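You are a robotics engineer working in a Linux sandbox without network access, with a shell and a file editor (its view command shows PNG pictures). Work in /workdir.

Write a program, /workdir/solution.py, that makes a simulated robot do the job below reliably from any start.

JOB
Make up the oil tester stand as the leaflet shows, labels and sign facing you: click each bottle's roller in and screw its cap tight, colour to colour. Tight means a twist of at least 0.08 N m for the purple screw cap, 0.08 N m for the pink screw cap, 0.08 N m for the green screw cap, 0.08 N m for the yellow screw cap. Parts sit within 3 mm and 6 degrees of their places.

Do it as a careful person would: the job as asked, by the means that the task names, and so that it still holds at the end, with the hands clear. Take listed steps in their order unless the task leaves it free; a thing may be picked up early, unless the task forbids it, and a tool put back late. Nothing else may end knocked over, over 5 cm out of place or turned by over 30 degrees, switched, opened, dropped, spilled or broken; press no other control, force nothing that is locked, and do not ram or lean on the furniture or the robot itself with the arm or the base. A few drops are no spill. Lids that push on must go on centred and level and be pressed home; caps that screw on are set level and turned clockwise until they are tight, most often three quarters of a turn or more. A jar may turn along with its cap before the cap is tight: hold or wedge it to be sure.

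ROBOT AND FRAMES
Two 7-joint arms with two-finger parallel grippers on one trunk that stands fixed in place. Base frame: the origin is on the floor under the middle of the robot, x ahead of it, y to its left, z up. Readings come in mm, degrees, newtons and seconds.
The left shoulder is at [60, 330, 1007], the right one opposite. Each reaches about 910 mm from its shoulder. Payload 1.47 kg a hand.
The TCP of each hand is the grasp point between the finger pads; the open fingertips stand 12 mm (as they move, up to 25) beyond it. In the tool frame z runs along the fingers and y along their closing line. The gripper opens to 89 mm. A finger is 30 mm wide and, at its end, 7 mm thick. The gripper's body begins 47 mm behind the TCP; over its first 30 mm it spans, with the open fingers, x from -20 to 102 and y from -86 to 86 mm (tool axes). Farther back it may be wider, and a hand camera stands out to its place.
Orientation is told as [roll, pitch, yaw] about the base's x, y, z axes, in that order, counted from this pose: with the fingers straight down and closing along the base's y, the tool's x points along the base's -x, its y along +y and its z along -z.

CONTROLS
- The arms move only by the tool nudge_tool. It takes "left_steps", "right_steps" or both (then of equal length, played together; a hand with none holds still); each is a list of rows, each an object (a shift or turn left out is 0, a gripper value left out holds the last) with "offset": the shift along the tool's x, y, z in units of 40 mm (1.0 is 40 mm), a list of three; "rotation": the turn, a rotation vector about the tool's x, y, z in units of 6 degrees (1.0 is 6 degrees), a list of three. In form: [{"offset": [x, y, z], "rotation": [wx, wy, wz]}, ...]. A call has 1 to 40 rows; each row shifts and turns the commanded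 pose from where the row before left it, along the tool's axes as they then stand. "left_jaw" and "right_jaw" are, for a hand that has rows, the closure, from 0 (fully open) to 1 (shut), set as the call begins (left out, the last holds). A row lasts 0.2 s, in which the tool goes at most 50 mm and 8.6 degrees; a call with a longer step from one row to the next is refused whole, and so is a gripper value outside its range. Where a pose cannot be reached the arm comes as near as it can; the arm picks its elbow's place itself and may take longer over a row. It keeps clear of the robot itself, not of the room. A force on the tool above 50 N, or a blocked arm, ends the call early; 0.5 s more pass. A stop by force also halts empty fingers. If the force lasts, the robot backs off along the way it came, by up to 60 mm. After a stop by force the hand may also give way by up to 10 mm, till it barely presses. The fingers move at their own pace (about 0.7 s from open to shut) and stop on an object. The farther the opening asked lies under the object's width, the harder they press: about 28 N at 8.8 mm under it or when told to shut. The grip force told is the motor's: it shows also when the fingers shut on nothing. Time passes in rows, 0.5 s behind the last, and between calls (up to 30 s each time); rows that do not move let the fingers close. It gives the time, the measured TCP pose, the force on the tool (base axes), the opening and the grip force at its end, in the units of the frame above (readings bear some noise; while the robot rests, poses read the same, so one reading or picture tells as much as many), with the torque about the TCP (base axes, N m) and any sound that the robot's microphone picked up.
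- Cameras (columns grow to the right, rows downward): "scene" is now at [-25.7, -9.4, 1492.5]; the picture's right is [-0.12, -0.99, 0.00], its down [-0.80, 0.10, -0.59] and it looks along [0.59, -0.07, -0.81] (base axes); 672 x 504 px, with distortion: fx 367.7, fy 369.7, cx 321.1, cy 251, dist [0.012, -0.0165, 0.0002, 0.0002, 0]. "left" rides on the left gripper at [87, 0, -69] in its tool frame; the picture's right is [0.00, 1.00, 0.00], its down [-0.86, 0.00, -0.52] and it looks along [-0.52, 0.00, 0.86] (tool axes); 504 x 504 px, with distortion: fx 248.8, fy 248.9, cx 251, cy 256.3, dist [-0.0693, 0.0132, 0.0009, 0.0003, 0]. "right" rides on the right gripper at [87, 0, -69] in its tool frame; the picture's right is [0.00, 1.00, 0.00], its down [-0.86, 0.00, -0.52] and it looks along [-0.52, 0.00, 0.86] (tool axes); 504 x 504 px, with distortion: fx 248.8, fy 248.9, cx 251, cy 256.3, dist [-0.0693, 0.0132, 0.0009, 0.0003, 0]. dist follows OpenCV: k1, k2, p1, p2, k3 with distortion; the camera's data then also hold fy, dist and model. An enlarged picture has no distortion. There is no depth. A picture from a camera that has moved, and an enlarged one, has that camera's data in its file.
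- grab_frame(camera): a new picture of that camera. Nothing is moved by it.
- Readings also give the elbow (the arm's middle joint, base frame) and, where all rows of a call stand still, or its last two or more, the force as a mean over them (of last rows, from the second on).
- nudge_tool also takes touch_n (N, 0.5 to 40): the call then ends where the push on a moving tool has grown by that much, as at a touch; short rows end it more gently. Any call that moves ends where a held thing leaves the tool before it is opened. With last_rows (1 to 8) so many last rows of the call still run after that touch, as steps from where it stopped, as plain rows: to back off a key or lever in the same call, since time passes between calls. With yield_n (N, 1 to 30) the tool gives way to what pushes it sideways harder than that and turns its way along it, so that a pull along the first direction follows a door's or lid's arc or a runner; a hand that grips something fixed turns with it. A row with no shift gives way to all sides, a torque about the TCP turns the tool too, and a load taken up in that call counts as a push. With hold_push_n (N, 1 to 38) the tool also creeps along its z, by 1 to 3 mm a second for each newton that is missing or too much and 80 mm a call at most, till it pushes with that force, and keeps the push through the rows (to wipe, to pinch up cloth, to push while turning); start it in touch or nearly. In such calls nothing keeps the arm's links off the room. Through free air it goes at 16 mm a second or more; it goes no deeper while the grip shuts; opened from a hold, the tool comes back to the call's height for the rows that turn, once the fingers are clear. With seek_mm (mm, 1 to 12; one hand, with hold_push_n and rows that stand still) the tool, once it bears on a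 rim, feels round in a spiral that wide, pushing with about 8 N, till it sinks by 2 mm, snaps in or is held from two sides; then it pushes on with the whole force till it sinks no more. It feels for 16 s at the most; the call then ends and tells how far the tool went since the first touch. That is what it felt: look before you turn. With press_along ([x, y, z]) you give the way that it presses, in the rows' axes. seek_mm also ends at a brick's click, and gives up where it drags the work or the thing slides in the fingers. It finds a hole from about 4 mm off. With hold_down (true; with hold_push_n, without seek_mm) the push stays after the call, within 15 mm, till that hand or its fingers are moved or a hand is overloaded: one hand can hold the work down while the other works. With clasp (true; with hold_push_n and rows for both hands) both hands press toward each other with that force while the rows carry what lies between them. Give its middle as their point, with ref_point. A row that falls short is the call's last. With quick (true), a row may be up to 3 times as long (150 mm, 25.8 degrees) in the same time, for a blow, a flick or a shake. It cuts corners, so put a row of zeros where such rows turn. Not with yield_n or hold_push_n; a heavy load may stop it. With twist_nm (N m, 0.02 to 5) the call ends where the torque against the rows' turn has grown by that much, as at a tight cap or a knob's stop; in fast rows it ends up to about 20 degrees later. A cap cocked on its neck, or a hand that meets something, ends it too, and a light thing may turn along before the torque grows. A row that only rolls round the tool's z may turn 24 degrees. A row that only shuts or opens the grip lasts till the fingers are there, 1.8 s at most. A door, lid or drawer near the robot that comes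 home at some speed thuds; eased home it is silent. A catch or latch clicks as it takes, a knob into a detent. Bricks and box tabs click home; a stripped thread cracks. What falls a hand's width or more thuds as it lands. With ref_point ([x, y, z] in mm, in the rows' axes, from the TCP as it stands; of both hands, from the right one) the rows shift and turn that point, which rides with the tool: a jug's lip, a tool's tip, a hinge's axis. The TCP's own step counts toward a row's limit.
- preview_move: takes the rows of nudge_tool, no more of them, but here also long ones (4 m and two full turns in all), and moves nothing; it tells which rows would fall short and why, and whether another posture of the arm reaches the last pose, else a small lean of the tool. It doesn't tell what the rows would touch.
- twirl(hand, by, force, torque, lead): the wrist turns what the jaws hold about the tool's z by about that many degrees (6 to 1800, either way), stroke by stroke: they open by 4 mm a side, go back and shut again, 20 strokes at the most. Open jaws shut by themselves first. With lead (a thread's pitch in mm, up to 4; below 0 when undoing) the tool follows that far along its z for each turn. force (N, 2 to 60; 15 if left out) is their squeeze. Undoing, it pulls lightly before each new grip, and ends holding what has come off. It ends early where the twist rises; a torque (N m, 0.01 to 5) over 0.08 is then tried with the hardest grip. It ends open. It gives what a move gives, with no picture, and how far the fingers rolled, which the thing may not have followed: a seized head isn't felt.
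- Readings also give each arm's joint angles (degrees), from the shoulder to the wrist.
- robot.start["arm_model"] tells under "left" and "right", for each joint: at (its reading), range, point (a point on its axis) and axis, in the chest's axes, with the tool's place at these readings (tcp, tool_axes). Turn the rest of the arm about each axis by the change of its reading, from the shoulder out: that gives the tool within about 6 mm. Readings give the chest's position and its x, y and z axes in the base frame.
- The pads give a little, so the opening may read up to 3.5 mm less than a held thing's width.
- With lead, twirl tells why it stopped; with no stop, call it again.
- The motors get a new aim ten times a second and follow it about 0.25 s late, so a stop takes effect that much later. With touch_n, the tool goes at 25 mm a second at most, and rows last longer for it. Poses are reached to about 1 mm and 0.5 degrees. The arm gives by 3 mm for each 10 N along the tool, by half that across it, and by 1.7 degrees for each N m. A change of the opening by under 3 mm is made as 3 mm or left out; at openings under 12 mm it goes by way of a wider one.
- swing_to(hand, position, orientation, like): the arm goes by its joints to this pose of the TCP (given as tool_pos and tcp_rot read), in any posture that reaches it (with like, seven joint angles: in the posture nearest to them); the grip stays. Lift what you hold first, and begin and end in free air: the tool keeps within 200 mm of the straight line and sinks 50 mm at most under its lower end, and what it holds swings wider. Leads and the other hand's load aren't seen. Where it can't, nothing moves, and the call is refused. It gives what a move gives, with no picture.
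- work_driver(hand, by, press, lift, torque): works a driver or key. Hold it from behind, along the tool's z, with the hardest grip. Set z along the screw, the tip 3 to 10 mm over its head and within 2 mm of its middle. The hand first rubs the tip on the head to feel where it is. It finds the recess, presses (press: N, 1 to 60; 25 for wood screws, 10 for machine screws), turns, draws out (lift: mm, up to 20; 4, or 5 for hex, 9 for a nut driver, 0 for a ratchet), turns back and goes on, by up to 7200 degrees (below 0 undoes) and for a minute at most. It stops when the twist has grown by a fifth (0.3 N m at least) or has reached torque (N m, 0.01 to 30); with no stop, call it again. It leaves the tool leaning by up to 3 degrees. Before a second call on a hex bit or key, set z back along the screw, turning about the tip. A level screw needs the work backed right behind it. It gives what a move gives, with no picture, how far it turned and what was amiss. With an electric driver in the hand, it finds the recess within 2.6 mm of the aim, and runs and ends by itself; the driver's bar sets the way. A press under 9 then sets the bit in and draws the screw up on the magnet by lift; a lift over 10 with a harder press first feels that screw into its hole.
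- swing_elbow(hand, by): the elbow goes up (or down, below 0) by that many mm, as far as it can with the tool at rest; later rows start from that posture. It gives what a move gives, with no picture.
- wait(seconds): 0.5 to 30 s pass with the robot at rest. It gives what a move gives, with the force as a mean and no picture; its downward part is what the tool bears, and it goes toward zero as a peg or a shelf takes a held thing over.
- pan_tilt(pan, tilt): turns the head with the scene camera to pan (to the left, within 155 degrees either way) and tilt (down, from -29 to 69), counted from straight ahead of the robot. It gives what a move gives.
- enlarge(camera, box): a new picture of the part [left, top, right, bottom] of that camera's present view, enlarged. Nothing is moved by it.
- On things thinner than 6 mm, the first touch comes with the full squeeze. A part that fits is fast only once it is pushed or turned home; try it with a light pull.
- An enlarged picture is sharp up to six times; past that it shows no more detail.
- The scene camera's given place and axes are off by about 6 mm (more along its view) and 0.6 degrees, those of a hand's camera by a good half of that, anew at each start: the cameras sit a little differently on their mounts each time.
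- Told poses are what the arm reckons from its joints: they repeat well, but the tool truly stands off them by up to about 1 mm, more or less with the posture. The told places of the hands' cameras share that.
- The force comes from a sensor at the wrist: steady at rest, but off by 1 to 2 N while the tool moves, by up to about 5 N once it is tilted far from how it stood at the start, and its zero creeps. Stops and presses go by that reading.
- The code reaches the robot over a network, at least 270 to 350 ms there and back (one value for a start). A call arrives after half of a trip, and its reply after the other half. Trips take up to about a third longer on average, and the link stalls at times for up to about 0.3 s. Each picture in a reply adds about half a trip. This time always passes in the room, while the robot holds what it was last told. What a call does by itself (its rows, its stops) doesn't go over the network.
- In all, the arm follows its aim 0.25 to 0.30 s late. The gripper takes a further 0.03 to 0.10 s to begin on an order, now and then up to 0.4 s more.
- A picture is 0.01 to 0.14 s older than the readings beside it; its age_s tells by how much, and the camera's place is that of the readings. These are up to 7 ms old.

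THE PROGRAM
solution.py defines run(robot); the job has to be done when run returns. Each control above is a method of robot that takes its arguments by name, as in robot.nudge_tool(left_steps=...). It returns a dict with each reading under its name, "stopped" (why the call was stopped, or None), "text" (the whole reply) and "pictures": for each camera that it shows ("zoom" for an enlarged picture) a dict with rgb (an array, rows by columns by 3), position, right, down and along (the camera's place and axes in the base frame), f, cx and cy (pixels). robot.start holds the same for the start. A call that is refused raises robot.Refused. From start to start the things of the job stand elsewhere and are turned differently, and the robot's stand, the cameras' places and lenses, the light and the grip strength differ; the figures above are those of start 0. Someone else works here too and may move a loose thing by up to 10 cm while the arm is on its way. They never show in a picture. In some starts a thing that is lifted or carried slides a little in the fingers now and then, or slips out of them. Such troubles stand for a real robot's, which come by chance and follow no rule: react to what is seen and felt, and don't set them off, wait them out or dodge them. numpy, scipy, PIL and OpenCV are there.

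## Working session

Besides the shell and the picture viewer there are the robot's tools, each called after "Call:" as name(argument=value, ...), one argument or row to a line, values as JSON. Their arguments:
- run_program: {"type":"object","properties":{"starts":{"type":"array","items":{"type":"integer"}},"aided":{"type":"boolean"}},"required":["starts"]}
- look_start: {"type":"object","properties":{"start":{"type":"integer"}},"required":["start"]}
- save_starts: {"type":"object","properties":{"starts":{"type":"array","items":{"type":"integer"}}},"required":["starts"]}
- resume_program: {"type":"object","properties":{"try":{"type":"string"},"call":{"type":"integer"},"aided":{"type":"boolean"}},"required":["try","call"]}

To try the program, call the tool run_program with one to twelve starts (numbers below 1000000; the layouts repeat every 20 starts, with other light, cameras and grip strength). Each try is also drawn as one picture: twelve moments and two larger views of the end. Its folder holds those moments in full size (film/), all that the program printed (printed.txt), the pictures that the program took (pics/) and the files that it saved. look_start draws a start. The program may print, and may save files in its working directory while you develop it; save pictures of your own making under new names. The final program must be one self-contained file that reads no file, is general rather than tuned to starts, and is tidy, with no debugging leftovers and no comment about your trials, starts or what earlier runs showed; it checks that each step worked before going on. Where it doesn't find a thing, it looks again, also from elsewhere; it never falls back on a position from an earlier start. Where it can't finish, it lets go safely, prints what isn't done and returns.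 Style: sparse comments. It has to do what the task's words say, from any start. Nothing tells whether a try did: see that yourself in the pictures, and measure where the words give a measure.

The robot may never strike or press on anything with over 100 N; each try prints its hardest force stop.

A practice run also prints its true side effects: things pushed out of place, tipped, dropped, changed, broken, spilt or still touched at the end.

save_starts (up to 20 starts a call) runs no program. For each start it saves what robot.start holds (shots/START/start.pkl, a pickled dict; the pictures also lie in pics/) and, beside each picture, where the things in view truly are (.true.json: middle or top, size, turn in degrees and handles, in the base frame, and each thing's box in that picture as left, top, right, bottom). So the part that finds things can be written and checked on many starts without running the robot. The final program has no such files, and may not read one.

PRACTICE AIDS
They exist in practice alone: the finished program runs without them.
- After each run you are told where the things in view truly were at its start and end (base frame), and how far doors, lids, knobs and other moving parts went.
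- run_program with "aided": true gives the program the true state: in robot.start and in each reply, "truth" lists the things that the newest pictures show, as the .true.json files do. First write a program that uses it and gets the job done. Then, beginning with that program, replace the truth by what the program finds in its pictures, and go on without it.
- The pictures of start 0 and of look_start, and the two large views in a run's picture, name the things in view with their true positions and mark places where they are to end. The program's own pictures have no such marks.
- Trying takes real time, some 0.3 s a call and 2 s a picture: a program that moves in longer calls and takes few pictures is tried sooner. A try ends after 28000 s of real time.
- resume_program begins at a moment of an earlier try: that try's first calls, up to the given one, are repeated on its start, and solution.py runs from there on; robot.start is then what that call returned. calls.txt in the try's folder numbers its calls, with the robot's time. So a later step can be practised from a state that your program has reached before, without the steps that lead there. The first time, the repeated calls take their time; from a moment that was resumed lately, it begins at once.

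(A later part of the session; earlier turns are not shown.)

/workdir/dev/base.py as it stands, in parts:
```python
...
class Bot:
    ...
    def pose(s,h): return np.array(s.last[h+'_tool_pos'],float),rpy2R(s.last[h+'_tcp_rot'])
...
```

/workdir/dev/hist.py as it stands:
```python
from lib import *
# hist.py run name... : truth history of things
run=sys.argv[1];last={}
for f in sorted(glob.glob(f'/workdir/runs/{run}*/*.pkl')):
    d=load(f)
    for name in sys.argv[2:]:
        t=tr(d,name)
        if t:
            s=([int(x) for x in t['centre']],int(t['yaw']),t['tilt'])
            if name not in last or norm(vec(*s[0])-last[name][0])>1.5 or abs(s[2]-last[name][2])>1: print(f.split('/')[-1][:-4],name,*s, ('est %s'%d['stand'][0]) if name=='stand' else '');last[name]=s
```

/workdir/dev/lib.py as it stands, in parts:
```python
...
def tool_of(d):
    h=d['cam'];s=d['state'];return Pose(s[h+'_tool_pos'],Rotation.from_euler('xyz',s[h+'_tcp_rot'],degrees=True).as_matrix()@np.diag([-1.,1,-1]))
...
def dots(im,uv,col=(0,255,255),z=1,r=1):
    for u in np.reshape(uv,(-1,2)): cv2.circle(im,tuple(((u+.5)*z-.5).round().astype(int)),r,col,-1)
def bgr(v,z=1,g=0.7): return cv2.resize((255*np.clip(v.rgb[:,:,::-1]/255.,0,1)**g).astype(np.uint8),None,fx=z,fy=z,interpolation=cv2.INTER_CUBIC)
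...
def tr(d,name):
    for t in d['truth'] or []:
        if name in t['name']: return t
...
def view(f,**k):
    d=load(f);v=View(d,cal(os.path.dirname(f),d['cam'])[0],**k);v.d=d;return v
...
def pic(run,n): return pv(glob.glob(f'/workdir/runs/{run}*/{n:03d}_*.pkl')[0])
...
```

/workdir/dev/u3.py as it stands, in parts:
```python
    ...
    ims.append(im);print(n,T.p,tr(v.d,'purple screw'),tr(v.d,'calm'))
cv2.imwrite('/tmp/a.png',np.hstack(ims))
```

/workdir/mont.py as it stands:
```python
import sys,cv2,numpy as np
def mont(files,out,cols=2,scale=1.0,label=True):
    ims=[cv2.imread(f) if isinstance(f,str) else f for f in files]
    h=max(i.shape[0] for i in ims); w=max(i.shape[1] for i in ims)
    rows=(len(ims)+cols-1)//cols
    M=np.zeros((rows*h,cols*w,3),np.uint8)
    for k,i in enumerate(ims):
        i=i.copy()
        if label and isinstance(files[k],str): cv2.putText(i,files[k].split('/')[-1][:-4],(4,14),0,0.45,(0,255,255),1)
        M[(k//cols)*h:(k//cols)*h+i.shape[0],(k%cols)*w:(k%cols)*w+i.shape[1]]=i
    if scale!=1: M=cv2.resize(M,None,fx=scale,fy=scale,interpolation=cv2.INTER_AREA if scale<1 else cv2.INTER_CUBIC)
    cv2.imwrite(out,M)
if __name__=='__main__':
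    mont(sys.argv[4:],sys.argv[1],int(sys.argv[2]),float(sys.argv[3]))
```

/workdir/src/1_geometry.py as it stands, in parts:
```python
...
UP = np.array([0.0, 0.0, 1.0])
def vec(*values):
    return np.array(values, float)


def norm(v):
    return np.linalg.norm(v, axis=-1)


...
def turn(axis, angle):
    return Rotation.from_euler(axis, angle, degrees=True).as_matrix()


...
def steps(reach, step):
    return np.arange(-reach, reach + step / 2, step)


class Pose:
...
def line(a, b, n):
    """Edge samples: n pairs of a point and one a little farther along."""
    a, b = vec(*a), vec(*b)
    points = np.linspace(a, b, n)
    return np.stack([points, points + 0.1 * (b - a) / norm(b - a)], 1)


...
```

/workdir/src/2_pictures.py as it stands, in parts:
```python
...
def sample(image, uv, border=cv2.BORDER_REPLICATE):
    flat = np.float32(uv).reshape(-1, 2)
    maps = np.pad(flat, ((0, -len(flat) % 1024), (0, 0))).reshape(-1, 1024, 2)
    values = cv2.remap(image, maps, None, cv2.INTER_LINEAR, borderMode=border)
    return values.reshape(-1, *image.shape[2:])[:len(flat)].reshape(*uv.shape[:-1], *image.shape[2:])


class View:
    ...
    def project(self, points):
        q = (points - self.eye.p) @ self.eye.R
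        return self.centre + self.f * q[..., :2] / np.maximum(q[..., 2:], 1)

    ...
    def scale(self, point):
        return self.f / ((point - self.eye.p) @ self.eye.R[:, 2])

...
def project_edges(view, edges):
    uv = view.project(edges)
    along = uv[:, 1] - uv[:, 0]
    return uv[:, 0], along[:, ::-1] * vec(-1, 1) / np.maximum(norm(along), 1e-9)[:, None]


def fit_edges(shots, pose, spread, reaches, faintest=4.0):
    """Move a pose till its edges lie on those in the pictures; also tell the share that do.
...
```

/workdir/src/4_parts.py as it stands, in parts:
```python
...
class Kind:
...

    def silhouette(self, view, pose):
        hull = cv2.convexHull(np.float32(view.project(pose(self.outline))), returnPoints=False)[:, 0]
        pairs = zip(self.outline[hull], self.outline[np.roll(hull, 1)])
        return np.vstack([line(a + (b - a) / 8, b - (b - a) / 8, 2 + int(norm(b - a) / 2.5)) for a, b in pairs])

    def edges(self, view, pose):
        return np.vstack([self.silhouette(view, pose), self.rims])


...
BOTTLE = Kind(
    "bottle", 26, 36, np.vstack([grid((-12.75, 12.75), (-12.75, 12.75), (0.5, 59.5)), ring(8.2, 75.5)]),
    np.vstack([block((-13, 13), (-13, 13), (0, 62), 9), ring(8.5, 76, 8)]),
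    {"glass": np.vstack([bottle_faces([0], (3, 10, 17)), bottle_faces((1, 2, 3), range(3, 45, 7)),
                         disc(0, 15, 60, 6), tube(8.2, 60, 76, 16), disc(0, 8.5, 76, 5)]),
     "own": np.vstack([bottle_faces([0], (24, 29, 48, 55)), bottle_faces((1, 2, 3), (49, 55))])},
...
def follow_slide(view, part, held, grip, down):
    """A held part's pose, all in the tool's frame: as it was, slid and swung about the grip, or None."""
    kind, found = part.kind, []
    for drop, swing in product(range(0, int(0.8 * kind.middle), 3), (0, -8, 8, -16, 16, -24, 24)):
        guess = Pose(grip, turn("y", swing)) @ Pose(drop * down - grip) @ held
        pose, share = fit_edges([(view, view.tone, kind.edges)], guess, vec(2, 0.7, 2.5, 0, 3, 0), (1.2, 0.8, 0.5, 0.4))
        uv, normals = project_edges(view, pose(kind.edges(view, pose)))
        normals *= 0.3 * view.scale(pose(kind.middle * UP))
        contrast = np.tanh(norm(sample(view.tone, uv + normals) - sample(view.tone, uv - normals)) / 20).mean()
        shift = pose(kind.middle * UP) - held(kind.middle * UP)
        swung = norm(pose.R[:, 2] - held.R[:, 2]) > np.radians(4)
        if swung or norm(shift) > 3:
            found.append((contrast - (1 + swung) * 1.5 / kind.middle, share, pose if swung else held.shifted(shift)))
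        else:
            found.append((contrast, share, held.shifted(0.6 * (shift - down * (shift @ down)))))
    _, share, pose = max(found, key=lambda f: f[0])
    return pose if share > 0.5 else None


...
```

```bash
cd /workdir/runs && grep -A70 '== sign' 033_start3/log.txt | cut -c1-190 | head -60; echo; grep -A36 -m1 '== green bottle' 033_start8/log.txt | cut -c1-210
```

```text
== sign t 1224.6 stand P[736.2  10.2 777.9] yaw0.0 axis[ 0.   0.  57.3]
  survey c614 p97   {'siS': [808, 254, 750]}
  locate c614 p97 P[808.3 253.8 749.9] yaw0.0 axis[ 0.   0.  57.3] 
  fit_sign c616 p98 P[808.2 253.2 750.1] yaw-0.1 axis[ 0.3  0.3 57.3] 
  fit_sign c629 p99 P[777.   38.7 809.1] yaw0.7 axis[-5.2  0.1 57.1] 
   c631 t1278 l [764.7, 18.5, 901.2] [-7.2, 44.8, 84.8] F [1.7, -0.8, 1.0] w 1.9 stopped in row 14 (left hand): the force on the tool changed by as muc 
  seat c631 p99 None rest [ 0.9 -0.7 -0.5]
  fit_sign c635 p100 P[776.   35.  762.1] yaw0.1 axis[-4.8  0.3 57.1] 
   c641 t1303 l [770.8, 105.7, 895.5] [-3.1, 55.1, 87.6] F [2.9, -0.3, 1.7] w 1.9 stopped in row 7 (left hand): the force on the tool changed by as much 
  fit_sign c645 p101 P[775.7  37.1 761.7] yaw0.4 axis[-2.   0.3 57.3] 
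   c650 t1326 l [771.4, 103.0, 895.7] [-2.5, 54.9, 88.3] F [2.6, 0.2, 1.9] w 1.9 stopped in row 7 (left hand): the force on the tool changed by as much 
  fit_sign c654 p102 P[775.8  36.2 761.9] yaw0.4 axis[-2.   0.3 57.3] 
   c662 t1353 l [771.4, 104.0, 895.6] [-2.3, 55.0, 88.4] F [3.3, 0.0, 1.3] w 1.9 stopped in row 7 (left hand): the force on the tool changed by as much 
  fit_sign c666 p103 P[775.8  36.5 761.9] yaw0.4 axis[-2.   0.3 57.3] 
   c674 t1379 l [771.4, 103.5, 897.3] [-2.6, 55.0, 88.1] F [2.4, -0.5, 1.4] w 1.9 stopped in row 7 (left hand): the force on the tool changed by as much 
  fit_sign c678 p104 P[775.3  36.4 762. ] yaw0.4 axis[-1.8  0.3 57.3] 
   c686 t1406 l [770.9, 104.4, 895.9] [-2.6, 55.0, 88.1] F [3.5, -0.4, 1.6] w 1.9 stopped in row 8 (left hand): the force on the tool changed by as much 
  put_up_sign SETBACK it leans in its slot
== sign t 1418.8 stand P[736.3   8.2 777.9] yaw0.3 axis[ 0.   0.  57.3]
  fit_sign c693 p105 P[775.3  36.1 762.1] yaw0.4 axis[-2.   0.3 57.3] 
   c701 t1442 l [771.6, 104.3, 896.1] [-2.3, 55.0, 88.3] F [2.8, -0.3, 1.3] w 1.9 stopped in row 6 (left hand): the force on the tool changed by as much 
  fit_sign c705 p106 P[775.5  36.8 761.9] yaw0.4 axis[-1.7  0.3 57.3] 
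   c713 t1469 l [770.9, 102.7, 897.0] [-2.8, 55.2, 87.9] F [3.2, -0.1, 1.6] w 1.9 stopped in row 6 (left hand): the force on the tool changed by as much 
  fit_sign c717 p107 P[775.4  36.8 761.8] yaw0.4 axis[-2.   0.3 57.3] 
   c722 t1492 l [771.7, 103.1, 896.4] [-2.3, 55.2, 88.4] F [2.7, -0.1, 1.0] w 1.9 stopped in row 8 (left hand): the force on the tool changed by as much 
  fit_sign c726 p108 P[775.4  36.3 761.8] yaw0.5 axis[-1.6  0.3 57.3] 
  put_up_sign c726 p108 True 

== green bottle t 206.2 stand P[736.8  10.6 779.2] yaw0.1 axis[ 0.   0.  57.3]
  survey c115 p31   {'grB': [733, 220, 749], 'yeB': [736, 295, 749], 'siS': [810, 255, 751], 'piC': [665, 220, 749], 'grC': [665, 290, 749], 'puR': [603, 225, 753], 'yeR': [603, 280, 753], 'hoH': [803, -235, 74
  find_label c115 p31 P[733.3 219.8 749.2] yaw-7.0 axis[ 0.   0.  57.3] 
  locate c115 p31 P[733.3 219.8 749.2] yaw-7.0 axis[ 0.   0.  57.3] 
  choose c115 p31 plan left h48 pick[-7. 31.] place[ 0. 31.] spot[720.3   8.8 759.2] open40 
  pinpoint c117 p32 P[732.3 220.2 749.2] yaw-8.9 axis[ 0.  -0.  57.3] 
  is_there c117 p32 True 
  follow_slide c129 p33 P[-32.2  -0.   65.5] yaw-0.0 axis[ 29.5   0.  -49.1] exp P[-24.7  -0.   53.1] yaw-0.0 axis[ 29.5   0.  -49.1]
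  sight_place c130 p34 [719.4   9.4 759.2] 
   c135 t256 l [713.0, 9.2, 849.5] [0.0, 30.7, -179.9] F [-0.5, -0.1, 0.1] w 26.0 stopped in row 8 (left hand): the force on the tool changed by as much 
  follow_slide c137 p35 P[-31.9  -0.   65.7] yaw-0.0 axis[ 29.5   0.  -49.1] exp P[-32.2  -0.   65.5] yaw-0.0 axis[ 29.5   0.  -49.1]
   c142 t266 l [712.3, 9.0, 848.6] [0.0, 30.7, -179.9] F [-0.9, 0.1, 0.1] w 26.0 stopped in row 5 (left hand): the force on the tool changed by as much 
  follow_slide c144 p36 P[-31.6  -0.   65.8] yaw-0.0 axis[ 29.5   0.  -49.1] exp P[-31.9  -0.   65.7] yaw-0.0 axis[ 29.5   0.  -49.1]
   c147 t273 l [712.8, 9.1, 849.1] [0.1, 30.6, -179.9] F [-0.6, -0.1, 0.0] w 26.0 stopped in row 5 (left hand): the force on the tool changed by as much 
  follow_slide c149 p37 P[-31.6  -0.   65.8] yaw-0.0 axis[ 29.5   0.  -49.1] exp P[-31.6  -0.   65.8] yaw-0.0 axis[ 29.5   0.  -49.1]
   c152 t280 l [712.2, 10.0, 848.6] [0.1, 30.7, -179.9] F [-0.2, -0.6, -0.1] w 26.0 stopped in row 5 (left hand): the force on the tool changed by as much 
  follow_slide c154 p38 P[-31.7  -0.   65.8] yaw-0.0 axis[ 29.5   0.  -49.1] exp P[-31.6  -0.   65.8] yaw-0.0 axis[ 29.5   0.  -49.1]
   c158 t289 l [711.5, 9.9, 847.0] [0.1, 30.7, -179.9] F [-0.3, -0.8, -0.7] w 26.0 stopped in row 5 (left hand): the force on the tool changed by as much 
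  follow_slide c160 p39 P[-31.6  -0.   65.8] yaw-0.0 axis[ 29.5   0.  -49.1] exp P[-31.7  -0.   65.8] yaw-0.0 axis[ 29.5   0.  -49.1]
   c165 t298 l [711.5, 8.9, 847.0] [0.0, 30.7, -179.9] F [-0.4, 0.3, -0.5] w 26.0 stopped in row 5 (left hand): the force on the tool changed by as much 
  follow_slide c167 p40 P[-31.5  -0.   65.9] yaw-0.0 axis[ 29.5   0.  -49.1] exp P[-31.6  -0.   65.8] yaw-0.0 axis[ 29.5   0.  -49.1]
   c172 t309 l [712.1, 8.4, 848.6] [-0.2, 30.8, 180.0] F [-0.5, 1.7, -0.5] w 26.0 stopped in row 5 (left hand): the force on the tool changed by as much 
  follow_slide c174 p41 P[-31.5  -0.   65.9] yaw-0.0 axis[ 29.5   0.  -49.1] exp P[-31.5  -0.   65.9] yaw-0.0 axis[ 29.5   0.  -49.1]
   c176 t315 l [712.9, 8.2, 849.3] [0.0, 30.8, -179.9] F [-0.5, 0.3, 0.4] w 26.0 stopped in row 5 (left hand): the force on the tool changed by as much 
  follow_slide c178 p42 P[-38.   -0.   61.7] yaw-0.0 axis[ 35.1  -0.  -45.3] exp P[-31.5  -0.   65.9] yaw-0.0 axis[ 29.5   0.  -49.1]
   c184 t328 l [714.9, 9.2, 849.6] [0.0, 37.8, -179.8] F [0.6, -0.2, 0.9] w 26.0 stopped in row 8 (left hand): the force on the tool changed by as much 
  follow_slide c186 p43 P[-38.   -0.   61.7] yaw-0.0 axis[ 35.1  -0.  -45.3] exp P[-38.   -0.   61.7] yaw-0.0 axis[ 35.1  -0.  -45.3]
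   c188 t334 l [713.7, 10.7, 849.3] [0.2, 37.8, -179.8] F [0.1, -1.3, 0.6] w 26.0 stopped in row 5 (left hand): the force on the tool changed by as much 
  follow_slide c190 p44 P[-38.   -0.   61.7] yaw-0.0 axis[ 35.1  -0.  -45.3] exp P[-38.   -0.   61.7] yaw-0.0 axis[ 35.1  -0.  -45.3]
   c193 t341 l [711.5, 10.7, 849.0] [0.5, 38.1, -179.6] F [-0.2, -1.7, 1.3] w 26.0 stopped in row 6 (left hand): the force on the tool changed by as much 
  follow_slide c195 p45 P[-38.   -0.1  61.7] yaw-0.0 axis[ 35.1  -0.  -45.3] exp P[-38.   -0.   61.7] yaw-0.0 axis[ 35.1  -0.  -45.3]
   c200 t351 l [710.7, 10.4, 849.1] [0.3, 37.9, -179.8] F [0.3, -1.0, 0.8] w 26.0 stopped in row 6 (left hand): the force on the tool changed by as much 
  follow_slide c202 p46 P[-37.9  -0.   61.7] yaw-0.0 axis[ 35.1  -0.  -45.3] exp P[-38.   -0.1  61.7] yaw-0.0 axis[ 35.1  -0.  -45.3]
   c207 t360 l [709.0, 9.3, 848.8] [0.1, 37.9, -179.8] F [0.2, 0.0, 0.5] w 26.0 stopped in row 6 (left hand): the force on the tool changed by as much 
  follow_slide c209 p47 P[-38.   -0.   61.7] yaw-0.0 axis[ 35.1  -0.  -45.3] exp P[-37.9  -0.   61.7] yaw-0.0 axis[ 35.1  -0.  -45.3]
   c211 t366 l [710.8, 8.6, 849.1] [0.0, 38.1, -179.8] F [-0.3, 0.9, 0.8] w 26.0 stopped in row 5 (left hand): the force on the tool changed by as much 
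  follow_slide c213 p48 P[-38.   -0.   61.7] yaw-0.0 axis[ 35.1  -0.  -45.3] exp P[-38.   -0.   61.7] yaw-0.0 axis[ 35.1  -0.  -45.3]
```

```bash
cd /workdir/dev && python3 hist.py 033_start8 luck stand | head -40; cat > v1.py <<'E'
from lib import *
ims=[]
for n in (33,35,41,42,48,50):
    v=pic('033_start8',n);d=v.d;t=tr(d,'luck');print(n,t and (t['centre'],t['tilt'],t['yaw']))
    im=bgr(v)
    v.eye=Pose(*d['mount'])@Pose(*d['corr'])
    h=Pose(*d['held']);dots(im,v.project(h(BOTTLE.edges(v,h))[:,0]))
    ims.append(im)
cv2.imwrite('/tmp/a.png',np.vstack([np.hstack(ims[:3]),np.hstack(ims[3:])]))
E
python3 v1.py
```

```text
001__sight_stand luck [732, 220, 787] -99 0 
002__calibrate stand [737, 10, 764] -90 0 est [741.82  11.44 761.48]
033_green-bottle_check_hold luck [688, 8, 830] -90 3 
035_green-bottle_check_hold luck [720, 9, 817] -90 3 
038_green-bottle_check_hold luck [720, 11, 816] -90 3 
039_green-bottle_check_hold luck [718, 10, 815] -90 3 
040_green-bottle_check_hold luck [718, 8, 814] -90 3 
042_green-bottle_check_hold luck [720, 8, 816] -90 3 
043_green-bottle_check_hold luck [726, 9, 817] -90 10 
044_green-bottle_check_hold luck [724, 11, 817] -90 10 
045_green-bottle_check_hold luck [722, 11, 816] -90 10 
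047_green-bottle_check_hold luck [720, 9, 816] -90 10 
048_green-bottle_check_hold luck [720, 7, 816] -90 10 
049_green-bottle_check_hold luck [722, 5, 818] -90 10 
050_green-bottle_check_hold luck [724, 6, 817] -90 10 
051_green-bottle_survey luck [742, 218, 787] -99 0 
054_green-bottle_check_hold luck [689, 9, 844] -90 0 
056_green-bottle_inspect luck [720, 8, 797] -90 0 
098_pink-cap_inspect stand [739, 9, 764] -90 0 est [739.52   8.95 779.21]
110_yellow-cap_inspect luck [722, 7, 797] -93 0 
33 ([688.0, 8.0, 830.0], 3, -90.0)
35 ([720.0, 9.0, 817.0], 3, -90.0)
41 ([719.0, 8.0, 814.0], 3, -90.0)
42 ([720.0, 8.0, 816.0], 3, -90.0)
48 ([720.0, 7.0, 816.0], 10, -90.0)
50 ([724.0, 6.0, 817.0], 10, -90.0)
```

View /tmp/a.png

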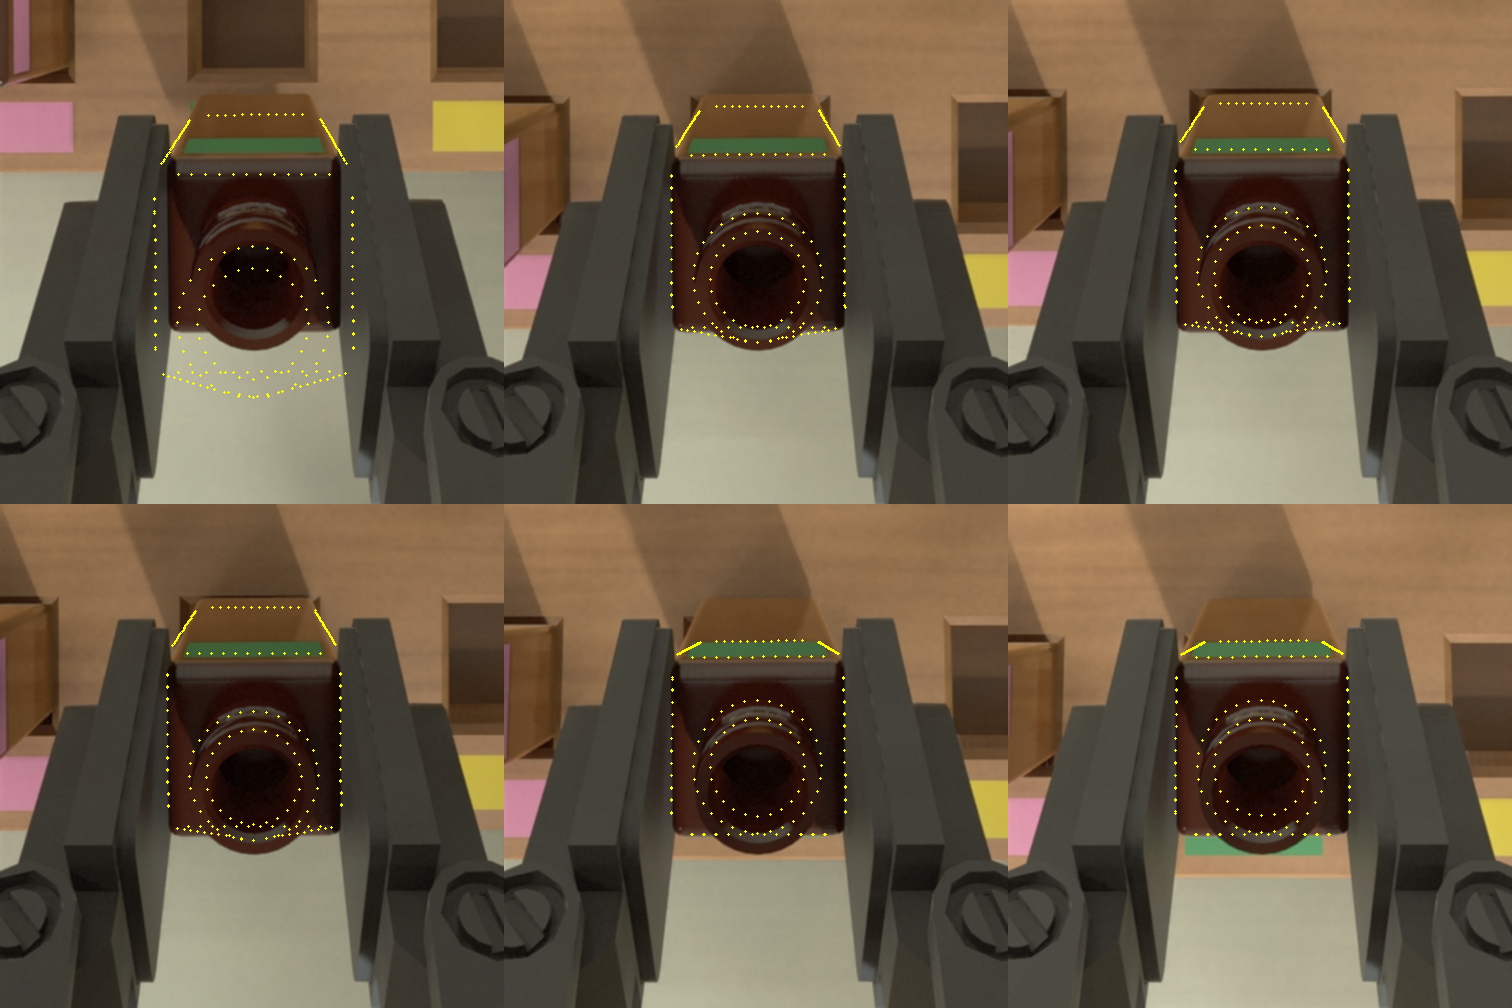

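```bash
cd /workdir/dev && python3 hist.py 033_start0 sign stand | head -30; grep -E '^c(66[0-9]|67[0-9]) ' ../runs/033_start0/moves.txt | cut -c1-150; echo; python3 hist.py 033_start3 sign stand; python3 hist.py 033_start2 sign stand;  grep -B3 -A12 'grip missed' ../runs/033_start0/log.txt | head -24 | cut -c1-250
```

```text
001__sight_stand sign [809, 255, 813] -90 0 
002__calibrate stand [737, 10, 764] -90 0 est [743.72  19.28 790.81]
077_pink-cap_check_hold sign [815, 255, 813] -90 5 
079_pink-cap_inspect stand [739, 9, 764] -90 0 est [737.92   8.91 778.58]
094_holder_take stand [974, -122, 873] -86 0 est [741.04   8.71 778.58]
095_holder_check_hold stand [740, 8, 764] -90 0 est [741.04   8.71 778.58]
101_sign_survey sign [813, 254, 813] -90 2 
104_sign_check_sign_hold sign [776, 36, 868] -90 6 
105_sign_face_sign sign [775, 35, 825] -90 5 
106_sign_face_sign sign [778, 35, 825] -90 2 
c661 l sign move<travel<put_up_sign [810.7 237.2 923.6] [-89  45  12] S645 J [-23  84  89  33 -43  77 -87] E [ 348  397 1039] w 20.3
c662 l sign settle<put_up_sign [813.6 236.6 923.7] [-89  45  12] S648 J [-17  84  90  22 -43  81 -90] E [ 354  365 1039] w 20.3
c663 l sign settle<put_up_sign [813.  236.8 924.9] [-89  45  12] S648 J [-17  84  90  23 -43  81 -89] E [ 354  367 1040] w 20.3
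c664 l sign settle<put_up_sign [812.8 236.8 923.6] [-89  45  12] S648 J [-19  84  90  25 -43  80 -89] E [ 353  373 1039] w 20.3
c665 l sign lower<put_up_sign [813.  236.5 888.5] [-89  45  12] S644 J [-24  86  89  34 -44  75 -88] E [ 349  399 1024] w 20.3
c666 l sign set_width<close_on<put_up_sign [811.  236.5 888.7] [-89  45  11] S645 J [-23  86  89  33 -43  76 -88] E [ 350  396 1024] w 4.7
c667 l sign set_width<let_go<back_out<<module> [813.  236.4 888.6] [-89  45  12] S645 J [-23  86  89  32 -44  76 -89] E [ 350  394 1024] w 16.9
c668 l sign park<back_out<<module><_run_code [555.4 325.8 999.5] [ 1 15  0] S417 J [-52 -11  50 123  12  49  -7] E [  79  289 1301] w 16.9
c669 l sign unfold<park<back_out<<module><_run_code [560.1 329.6 999.7] [ 0 15  0] S420 J [  0  -6   0 123   0  48   0] E [  82  330 1304] w 16.9
c670 l sign move<travel<look_down<survey<locate [556.9 157.  944.3] [ 0 31  0] S360 J [  4  -3  16 135 -29  21  45] E [  96  313 1302] w 88.9
c672 l sign move<travel<look_down<survey<locate [556.9 317.  944.5] [ 0 31  0] S324 J [  3  -9  -2 144  -4  14   5] E [  68  331 1305] w 88.9
c674 l sign move<travel<face_sign<put_up_sign [660.  253.4 910.2] [ 0 60  0] S356 J [ -17   16   24  121 -151   18  149] E [ 186  346 1276] w 88.9
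c676 l sign move<travel<put_up_sign [807.1 236.1 924.9] [-90  45  12] S645 J [-23  83  89  32 -42  78 -88] E [ 349  395 1041] w 20.3
c677 l sign settle<put_up_sign [808.4 236.8 924.8] [-90  45  12] S646 J [-22  83  89  31 -42  79 -88] E [ 350  389 1041] w 20.3
c678 l sign settle<put_up_sign [807.2 236.5 923.9] [-90  45  12] S645 J [-23  83  89  33 -42  78 -88] E [ 348  396 1040] w 20.3
c679 l sign settle<put_up_sign [807.9 235.6 925. ] [-90  45  12] S646 J [-22  83  89  32 -42  79 -88] E [ 349  392 1041] w 20.3

001__sight_stand sign [809, 255, 813] -90 0 
002__calibrate stand [737, 10, 764] -90 0 est [727.64  15.89 772.63]
099_sign_check_sign_hold sign [771, 37, 872] -90 5 
100_sign_face_sign sign [772, 37, 825] -90 5 
101_sign_face_sign sign [774, 38, 825] -90 2 
001__sight_stand sign [809, 255, 813] -90 0 
002__calibrate stand [737, 10, 764] -90 0 est [729.59   0.35 773.38]
098_sign_check_sign_hold sign [771, 37, 873] -90 5 
099_sign_face_sign sign [771, 37, 825] -90 5 
100_sign_face_sign sign [774, 38, 825] -90 2 
  choose c372 p72 plan left h24 pick[ 0. 15.] place[38.2 15. ] spot[720.2  65.5 821.6] open36 
  pinpoint c374 p73 P[665.  219.7 748.8] yaw-0.0 axis[ 0.  -0.  57.3] 
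  is_there c374 p73 True 
  fit SETBACK the grip missed
== pink cap t 791.3 stand P[737.9   8.5 778.6] yaw-0.3 axis[ 0.   0.  57.3]
  survey c390 p75   {'siS': [811, 254, 751], 'piC': [749, 216, 749], 'grC': [665, 289, 749], 'hoH': [803, -234, 749], 'yeC': [666, -199, 749]}
  locate c390 p75 P[748.9 215.9 748.6] yaw0.0 axis[ 0.   0.  57.3] 
  choose c390 p75 plan left h24 pick[-90.  17.] place[38.2 17. ] spot[720.2  66.  821.6] open36 
  pinpoint c392 p76 P[748.2 217.7 748.6] yaw-0.0 axis[ 0.  -0.  57.3] 
  is_there c392 p76 True 
  follow_slide c404 p77 P[-6.9  0.  35. ] yaw-90.0 axis[ 16.8  -0.  -54.8] exp P[-7.  0. 35.] yaw-90.0 axis[ 16.8  -0.  -54.8]
  pinpoint c405 p78 P[720.3  65.9 758.6] yaw-0.1 axis[ 0.   0.  57.3] 
  sight_place c405 p78 [720.3  65.9 821.6] 
   c410 t841 l [717.5, 63.8, 862.4] [0.0, 17.0, -142.2] F [1.0, 0.4, 0.5] w 23.1 stopped in row 13 (left hand): the force on the tool changed by as muc 
  seat c410 p78 None rest [ 0.1  0.1 -0.7]
   c418 t869 l [719.2, 69.9, 860.4] [-0.1, 16.8, 99.7] F [-0.2, -0.1, 0.6] w 22.9 stopped in row 20 (left hand): the torque grew by the amount asked; th 
--
  survey c658 p99   {'siS': [816, 254, 751]}
  locate c658 p99 P[815.7 253.7 750.6] yaw-2.0 axis[ 0.   0.  57.3] 
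  fit_sign c660 p100 P[810.4 254.  751. ] yaw-0.2 axis[ 4.7 -0.  57.1] 
  put_up_sign SETBACK the grip missed
== sign t 1469.9 stand P[740.5   7.  778.6] yaw-0.3 axis[ 0.   0.  57.3]
  survey c673 p102   {'siS': [814, 253, 751]}
  locate c673 p102 P[813.9 253.  750.6] yaw-0.0 axis[ 0.   0.  57.3] 
```

```bash
cd /workdir/dev && cat u5.py; ls; ls ../runs/033_start0 | grep -v pkl
```

```text
from lib import *
from multiprocessing import Pool
def one(f):
    name=f.split('/')[-1].split('_')[1];kind=KIND[name.split('-')[-1]];part=Part(kind,name.split('-')[0] if '-' in name else 'yellow')
    v=pv(f);t=tr(v.d,tname(part))
    if not t or not v.d['held']: return
    T=tool_of(v.d);held=Pose(*v.d['held']);v.eye=Pose(*v.d['mount'])@Pose(*v.d['corr']);t0=time.time()
    p=follow_slide(v,part,held,vec(*GRIPS[kind].ref),-UP@T.R);h=HC[kind.name]*UP;c=vec(*t['centre'])
    e0=(T@held)(h)-c
    if p is None: return f'{f[14:]} NONE e0 {e0} tilt {t["tilt"]}'
    e=(T@p)(h)-c;tilt=np.degrees(np.arccos((T@p).R[2,2]))
    if norm(e)>2.7 or norm(e0)>2.7 or abs(tilt-t['tilt'])>2.5 or t['tilt']>2: return f'{f[14:]} e {e} e0 {e0} tilt {tilt:.1f} {t["tilt"]} {time.time()-t0:.1f}s'
if __name__=='__main__':
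    F=sorted(glob.glob(f'/workdir/runs/{sys.argv[1]}_*/*check_hold.pkl'))
    with Pool(os.cpu_count()) as P: R=P.map(one,F)
    print(len(F));print('\n'.join(r for r in R if r))
base.py
c1.py
c2.py
c3.py
c4.py
c5.py
c6.py
cal.pkl
cal2.pkl
e1.py
e2.py
e3.py
e4.py
e5.py
e6.py
e7.py
e8.py
e8h.py
e9.py
fing.pkl
hist.py
hooks.py
kin.py
lib.py
m1.py
t1.py
t10.py
t2.py
t3.py
t4.py
t5.py
t6.py
t7.py
t8.py
t9.py
u1.py
u2.py
u3.py
u4.py
u5.py
v1.py
vis0.py
calls.txt
film
film.png
log.txt
moves.txt
pics
printed.txt
solution.py
```

```bash
cd /workdir && python3 - <<'E'
import re
p='src/4_parts.py';s=open(p).read()
s=s.replace("for drop, swing in product(range(0, int(0.8 * kind.middle), 3), (0, -8, 8, -16, 16, -24, 24)):","for drop, swing in product(range(0, int(0.8 * kind.middle), 3), steps(24, 4 if kind is BOTTLE else 8)):")
s=s.replace("swung = norm(pose.R[:, 2] - held.R[:, 2]) > np.radians(4)","swung = norm(pose.R[:, 2] - held.R[:, 2]) * kind.middle > 1.3")
open(p,'w').write(s)
E
cd dev && time python3 u5.py '03[13]' | cut -c1-170
```

```text
213
031_start0/028_pink-bottle_check_hold.pkl e [-1.44  0.76 -0.71] e0 [-1.37  0.7  15.2 ] tilt 0.2 5 0.8s
031_start16/043_purple-roller_check_hold.pkl e [-0.41 -0.52  0.23] e0 [-0.83 -0.52  0.23] tilt 0.5 3 0.2s
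031_start2/112_purple-cap_check_hold.pkl e [-0.48  0.39 -0.7 ] e0 [-0.42  0.66 -0.7 ] tilt 0.1 4 0.2s
031_start8/050_yellow-bottle_check_hold.pkl e [-0.93  0.57 -0.17] e0 [0.27 0.52 4.84] tilt 0.3 1 1.0s
031_start9/025_pink-bottle_check_hold.pkl e [-1.22  0.48 -0.62] e0 [-0.71  0.42  3.19] tilt 0.4 0 1.0s
031_start9/138_purple-cap_check_hold.pkl e [ 0.73  0.13 -1.51] e0 [ 0.88  0.92 -1.51] tilt 0.3 3 0.2s
033_start0/044_purple-roller_check_hold.pkl e [-0.1  -0.09  0.32] e0 [-0.22  0.08  0.32] tilt 0.4 6 0.2s
033_start3/037_yellow-bottle_check_hold.pkl e [-1.29 -0.93 -2.3 ] e0 [-1.65 -1.03 -2.3 ] tilt 0.2 0 0.9s
033_start3/073_pink-cap_check_hold.pkl e [-1.88 -0.91 -1.1 ] e0 [-2.71 -1.67 -1.1 ] tilt 0.1 0 0.2s
033_start8/033_green-bottle_check_hold.pkl e [-0.81  0.5   0.37] e0 [-0.65  0.47 14.7 ] tilt 0.1 3 0.9s
033_start8/035_green-bottle_check_hold.pkl e [ 0.04  0.45 -0.61] e0 [-0.34  0.46 -0.61] tilt 0.1 3 0.9s
033_start8/036_green-bottle_check_hold.pkl e [0.22 0.28 0.09] e0 [-0.06  0.29  0.09] tilt 0.1 3 0.9s
033_start8/037_green-bottle_check_hold.pkl e [-0.4   0.44 -0.61] e0 [-0.48  0.44 -0.61] tilt 0.1 3 0.9s
033_start8/038_green-bottle_check_hold.pkl e [-0.38  0.04 -0.32] e0 [-0.26  0.04 -0.32] tilt 0.2 3 0.9s
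033_start8/039_green-bottle_check_hold.pkl e [0.44 0.99 0.09] e0 [0.38 0.99 0.09] tilt 0.1 3 0.9s
033_start8/040_green-bottle_check_hold.pkl e [0.53 0.78 1.19] e0 [0.44 0.78 1.19] tilt 0.1 3 0.9s
033_start8/041_green-bottle_check_hold.pkl e [-0.01  0.4  -0.02] e0 [-0.03  0.39 -0.02] tilt 0.3 3 0.9s
033_start8/042_green-bottle_check_hold.pkl e [-3.08  0.09 -0.08] e0 [ 0.15  0.09 -0.11] tilt 6.8 3 0.9s
033_start8/043_green-bottle_check_hold.pkl e [-3.5   0.51 -1.11] e0 [-3.5   0.5  -1.11] tilt 0.1 10 0.8s
033_start8/044_green-bottle_check_hold.pkl e [-2.6   0.37 -0.71] e0 [-2.6   0.37 -0.71] tilt 0.2 10 0.8s
033_start8/045_green-bottle_check_hold.pkl e [-2.95  0.26 -0.12] e0 [-2.96  0.25 -0.12] tilt 0.3 10 0.9s
033_start8/046_green-bottle_check_hold.pkl e [-2.52  0.02 -0.1 ] e0 [-2.54  0.03 -0.1 ] tilt 0.2 10 0.9s
033_start8/047_green-bottle_check_hold.pkl e [-3.35  0.42 -0.8 ] e0 [-3.32  0.42 -0.8 ] tilt 0.1 10 0.9s
033_start8/048_green-bottle_check_hold.pkl e [-2.75  0.56 -0.02] e0 [-2.77  0.56 -0.02] tilt 0.3 10 1.0s
033_start8/049_green-bottle_check_hold.pkl e [-3.06  0.57 -0.42] e0 [-3.05  0.56 -0.42] tilt 0.3 10 0.9s
033_start8/050_green-bottle_check_hold.pkl e [-2.63  1.13 -0.64] e0 [-2.62  1.13 -0.64] tilt 0.2 10 0.9s
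033_start8/084_yellow-roller_check_hold.pkl e [ 0.53  0.02 -0.07] e0 [ 0.69 -0.26 -0.07] tilt 0.3 3 0.2s/workdir/dev/u5.py:11: RuntimeWarning: invalid value encountered in arccos
  e=(T@p)(h)-c;tilt=np.degrees(np.arccos((T@p).R[2,2]))

real	1m1.928s
user	1m46.400s
sys	0m0.118s
```

```bash
cd /workdir/dev && cat > v2.py <<'E'
from lib import *
ims=[]
for run,n in (('033_start8',35),('033_start8',42),('031_start0',28)):
    v=pic(run,n);d=v.d;T=tool_of(d);v.eye=Pose(*d['mount'])@Pose(*d['corr']);held=Pose(*d['held']);kind=BOTTLE;grip=vec(0,0,12);down=-UP@T.R;R=[]
    for drop, swing in product(range(0, int(0.8 * kind.middle), 3), steps(24,4)):
        guess = Pose(grip, turn("y", swing)) @ Pose(drop * down - grip) @ held
        pose, share = fit_edges([(v, v.tone, kind.edges)], guess, vec(2, 0.7, 2.5, 0, 3, 0), (1.2, 0.8, 0.5, 0.4))
        uv, normals = project_edges(v, pose(kind.edges(v, pose)))
        normals *= 0.3 * v.scale(pose(kind.middle * UP))
        contrast = np.tanh(norm(sample(v.tone, uv + normals) - sample(v.tone, uv - normals)) / 20).mean()
        R.append((contrast,share,drop,swing,pose))
    R.sort(key=lambda r:-r[0])
    for r in R[:7]: print(n,'%.3f %.2f'%r[:2],r[2:4],(T@r[4]).R[:,2]*57.3,(T@r[4])(38*UP))
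    print(tr(d,'luck' if run[2]=='3' else 'love')['centre'])
    im=bgr(v,1,.5);h=R[0][4];dots(im,v.project(h(BOTTLE.edges(v,h))[:,0]));ims.append(im)
cv2.imwrite('/tmp/a.png',np.hstack(ims))
E
python3 v2.py
```

```text
35 0.775 0.70 (3, np.float64(-4.0)) [ 6.71  0.01 56.91] [717.24   9.45 816.52]
35 0.753 0.73 (0, np.float64(4.0)) [-2.92 -0.01 57.23] [720.41   9.44 816.14]
35 0.739 0.66 (3, np.float64(-12.0)) [10.17  0.02 56.39] [715.89   9.42 816.44]
35 0.737 0.65 (0, np.float64(-4.0)) [ 5.93  0.01 56.99] [717.37   9.47 816.45]
35 0.736 0.61 (6, np.float64(-12.0)) [12.21  0.02 55.98] [715.04   9.47 816.07]
35 0.731 0.62 (0, np.float64(-16.0)) [12.95  0.02 55.82] [714.83   9.47 816.4 ]
35 0.729 0.63 (0, np.float64(-8.0)) [ 9.32  0.02 56.54] [715.27   9.48 815.87]
[720.0, 9.0, 817.0]
42 0.772 0.70 (3, np.float64(-8.0)) [ 6.82  0.09 56.89] [716.92   8.09 815.92]
42 0.770 0.67 (0, np.float64(-8.0)) [ 6.87  0.09 56.89] [716.93   8.09 816.17]
42 0.735 0.62 (0, np.float64(-12.0)) [12.32  0.09 55.96] [714.8    8.12 815.86]
42 0.734 0.65 (0, np.float64(4.0)) [-2.41  0.08 57.25] [720.59   8.07 815.75]
42 0.715 0.61 (6, np.float64(-12.0)) [13.27  0.09 55.74] [714.36   8.15 815.52]
42 0.712 0.63 (3, np.float64(-12.0)) [12.91  0.09 55.83] [714.51   8.15 815.58]
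42 0.711 0.62 (3, np.float64(-16.0)) [14.55  0.1  55.42] [713.89   8.05 815.66]
[720.0, 8.0, 816.0]
28 0.745 0.67 (18, np.float64(-8.0)) [ 6.75  0.15 56.9 ] [681.07  67.78 828.75]
28 0.741 0.70 (15, np.float64(-8.0)) [ 6.76  0.15 56.9 ] [681.09  67.8  829.06]
28 0.730 0.70 (21, np.float64(-8.0)) [ 6.98  0.15 56.87] [681.    67.76 828.52]
28 0.729 0.66 (15, np.float64(-4.0)) [ 4.62  0.15 57.11] [682.64  67.83 829.78]
28 0.722 0.64 (12, np.float64(0.0)) [-1.85  0.18 57.27] [684.5   67.76 829.29]
28 0.720 0.68 (18, np.float64(-4.0)) [ 4.7   0.15 57.11] [682.63  67.82 829.51]
28 0.714 0.67 (21, np.float64(-4.0)) [ 4.73  0.15 57.1 ] [682.64  67.79 829.48]
[686.0, 67.0, 830.0]
```

View /tmp/a.png

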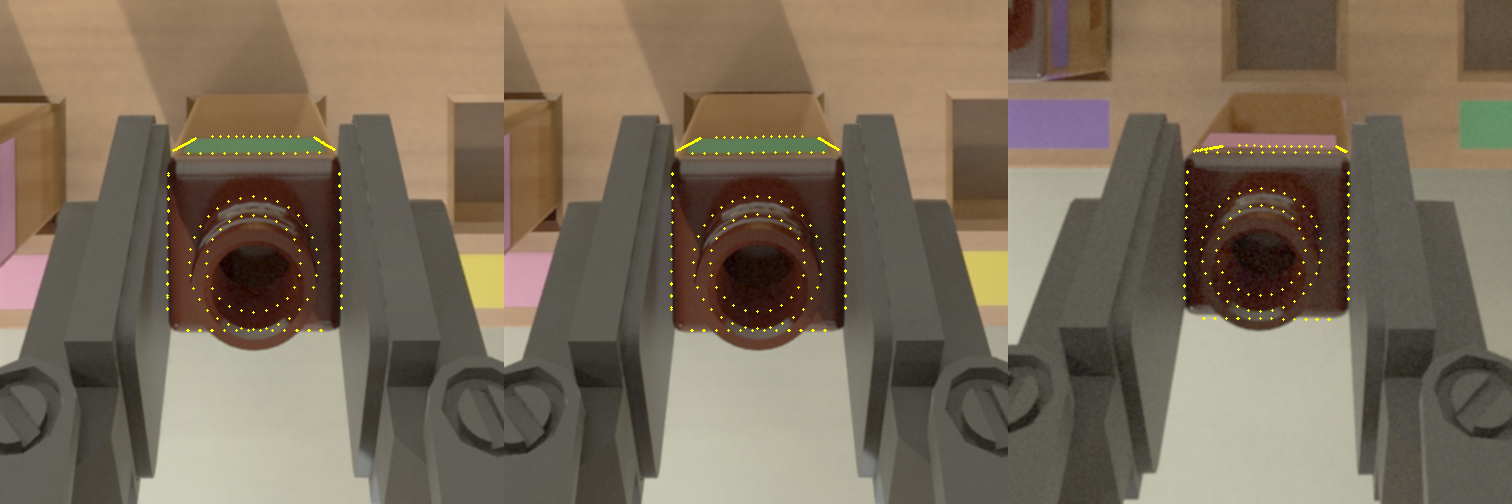

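```bash
cd /workdir && python3 - <<'E'
p='src/4_parts.py';s=open(p).read()
old=s[s.index("    def silhouette(self, view, pose):"):s.index("    def edges(self, view, pose):")]
new='''    def silhouette(self, view, pose):
        flat = view.project(pose(self.outline)) / view.scale(pose(self.middle * UP))
        hull = cv2.convexHull(np.float32(flat), returnPoints=False)[:, 0]
        ends = zip(self.outline[hull], self.outline[np.roll(hull, 1)], norm(flat[hull] - flat[np.roll(hull, 1)]))
        return np.vstack([line(a + (b - a) / 8, b - (b - a) / 8, 2 + int(length / 2)) for a, b, length in ends])

'''
s=s.replace(old,new);open(p,'w').write(s)
E
cd dev; python3 v2.py
```

```text
35 0.775 0.78 (0, np.float64(4.0)) [-2.96 -0.01 57.22] [720.59   9.43 816.45]
35 0.773 0.69 (0, np.float64(-12.0)) [ 7.02  0.01 56.87] [717.12   9.44 816.56]
35 0.768 0.69 (3, np.float64(-8.0)) [ 6.83  0.01 56.89] [716.97   9.46 816.2 ]
35 0.766 0.68 (0, np.float64(-8.0)) [ 6.95  0.01 56.88] [717.13   9.46 816.62]
35 0.761 0.71 (6, np.float64(-8.0)) [ 6.93  0.01 56.88] [717.05   9.45 816.23]
35 0.761 0.75 (9, np.float64(-8.0)) [ 6.95  0.01 56.88] [717.02   9.44 816.02]
35 0.752 0.67 (0, np.float64(0.0)) [-2.1  -0.   57.26] [720.06   9.45 816.38]
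[720.0, 9.0, 817.0]
42 0.771 0.70 (3, np.float64(-8.0)) [ 6.99  0.09 56.87] [716.82   8.09 815.97]
42 0.768 0.68 (0, np.float64(-8.0)) [ 6.98  0.09 56.87] [716.85   8.09 816.14]
42 0.758 0.66 (0, np.float64(4.0)) [-2.75  0.08 57.23] [720.43   8.09 815.79]
42 0.753 0.63 (0, np.float64(-12.0)) [12.06  0.09 56.02] [714.91   8.1  815.96]
42 0.746 0.73 (0, np.float64(0.0)) [-2.35  0.08 57.25] [720.62   8.09 815.71]
42 0.729 0.64 (6, np.float64(-12.0)) [13.39  0.09 55.71] [714.33   8.13 815.64]
42 0.728 0.65 (3, np.float64(-12.0)) [12.84  0.09 55.84] [714.56   8.13 815.72]
[720.0, 8.0, 816.0]
28 0.788 0.72 (12, np.float64(4.0)) [-4.75  0.19 57.1 ] [685.9   67.79 829.38]
28 0.786 0.75 (9, np.float64(4.0)) [-4.76  0.19 57.1 ] [685.89  67.78 829.53]
28 0.784 0.78 (18, np.float64(-4.0)) [ 4.69  0.15 57.11] [682.59  67.82 829.46]
28 0.783 0.76 (21, np.float64(-4.0)) [ 4.72  0.15 57.11] [682.57  67.81 829.36]
28 0.778 0.73 (15, np.float64(-4.0)) [ 4.54  0.16 57.12] [682.55  67.83 829.7 ]
28 0.769 0.77 (12, np.float64(12.0)) [-9.32  0.2  56.54] [688.5   67.79 830.06]
28 0.768 0.77 (12, np.float64(8.0)) [-9.31  0.2  56.54] [688.48  67.79 829.99]
[686.0, 67.0, 830.0]
```

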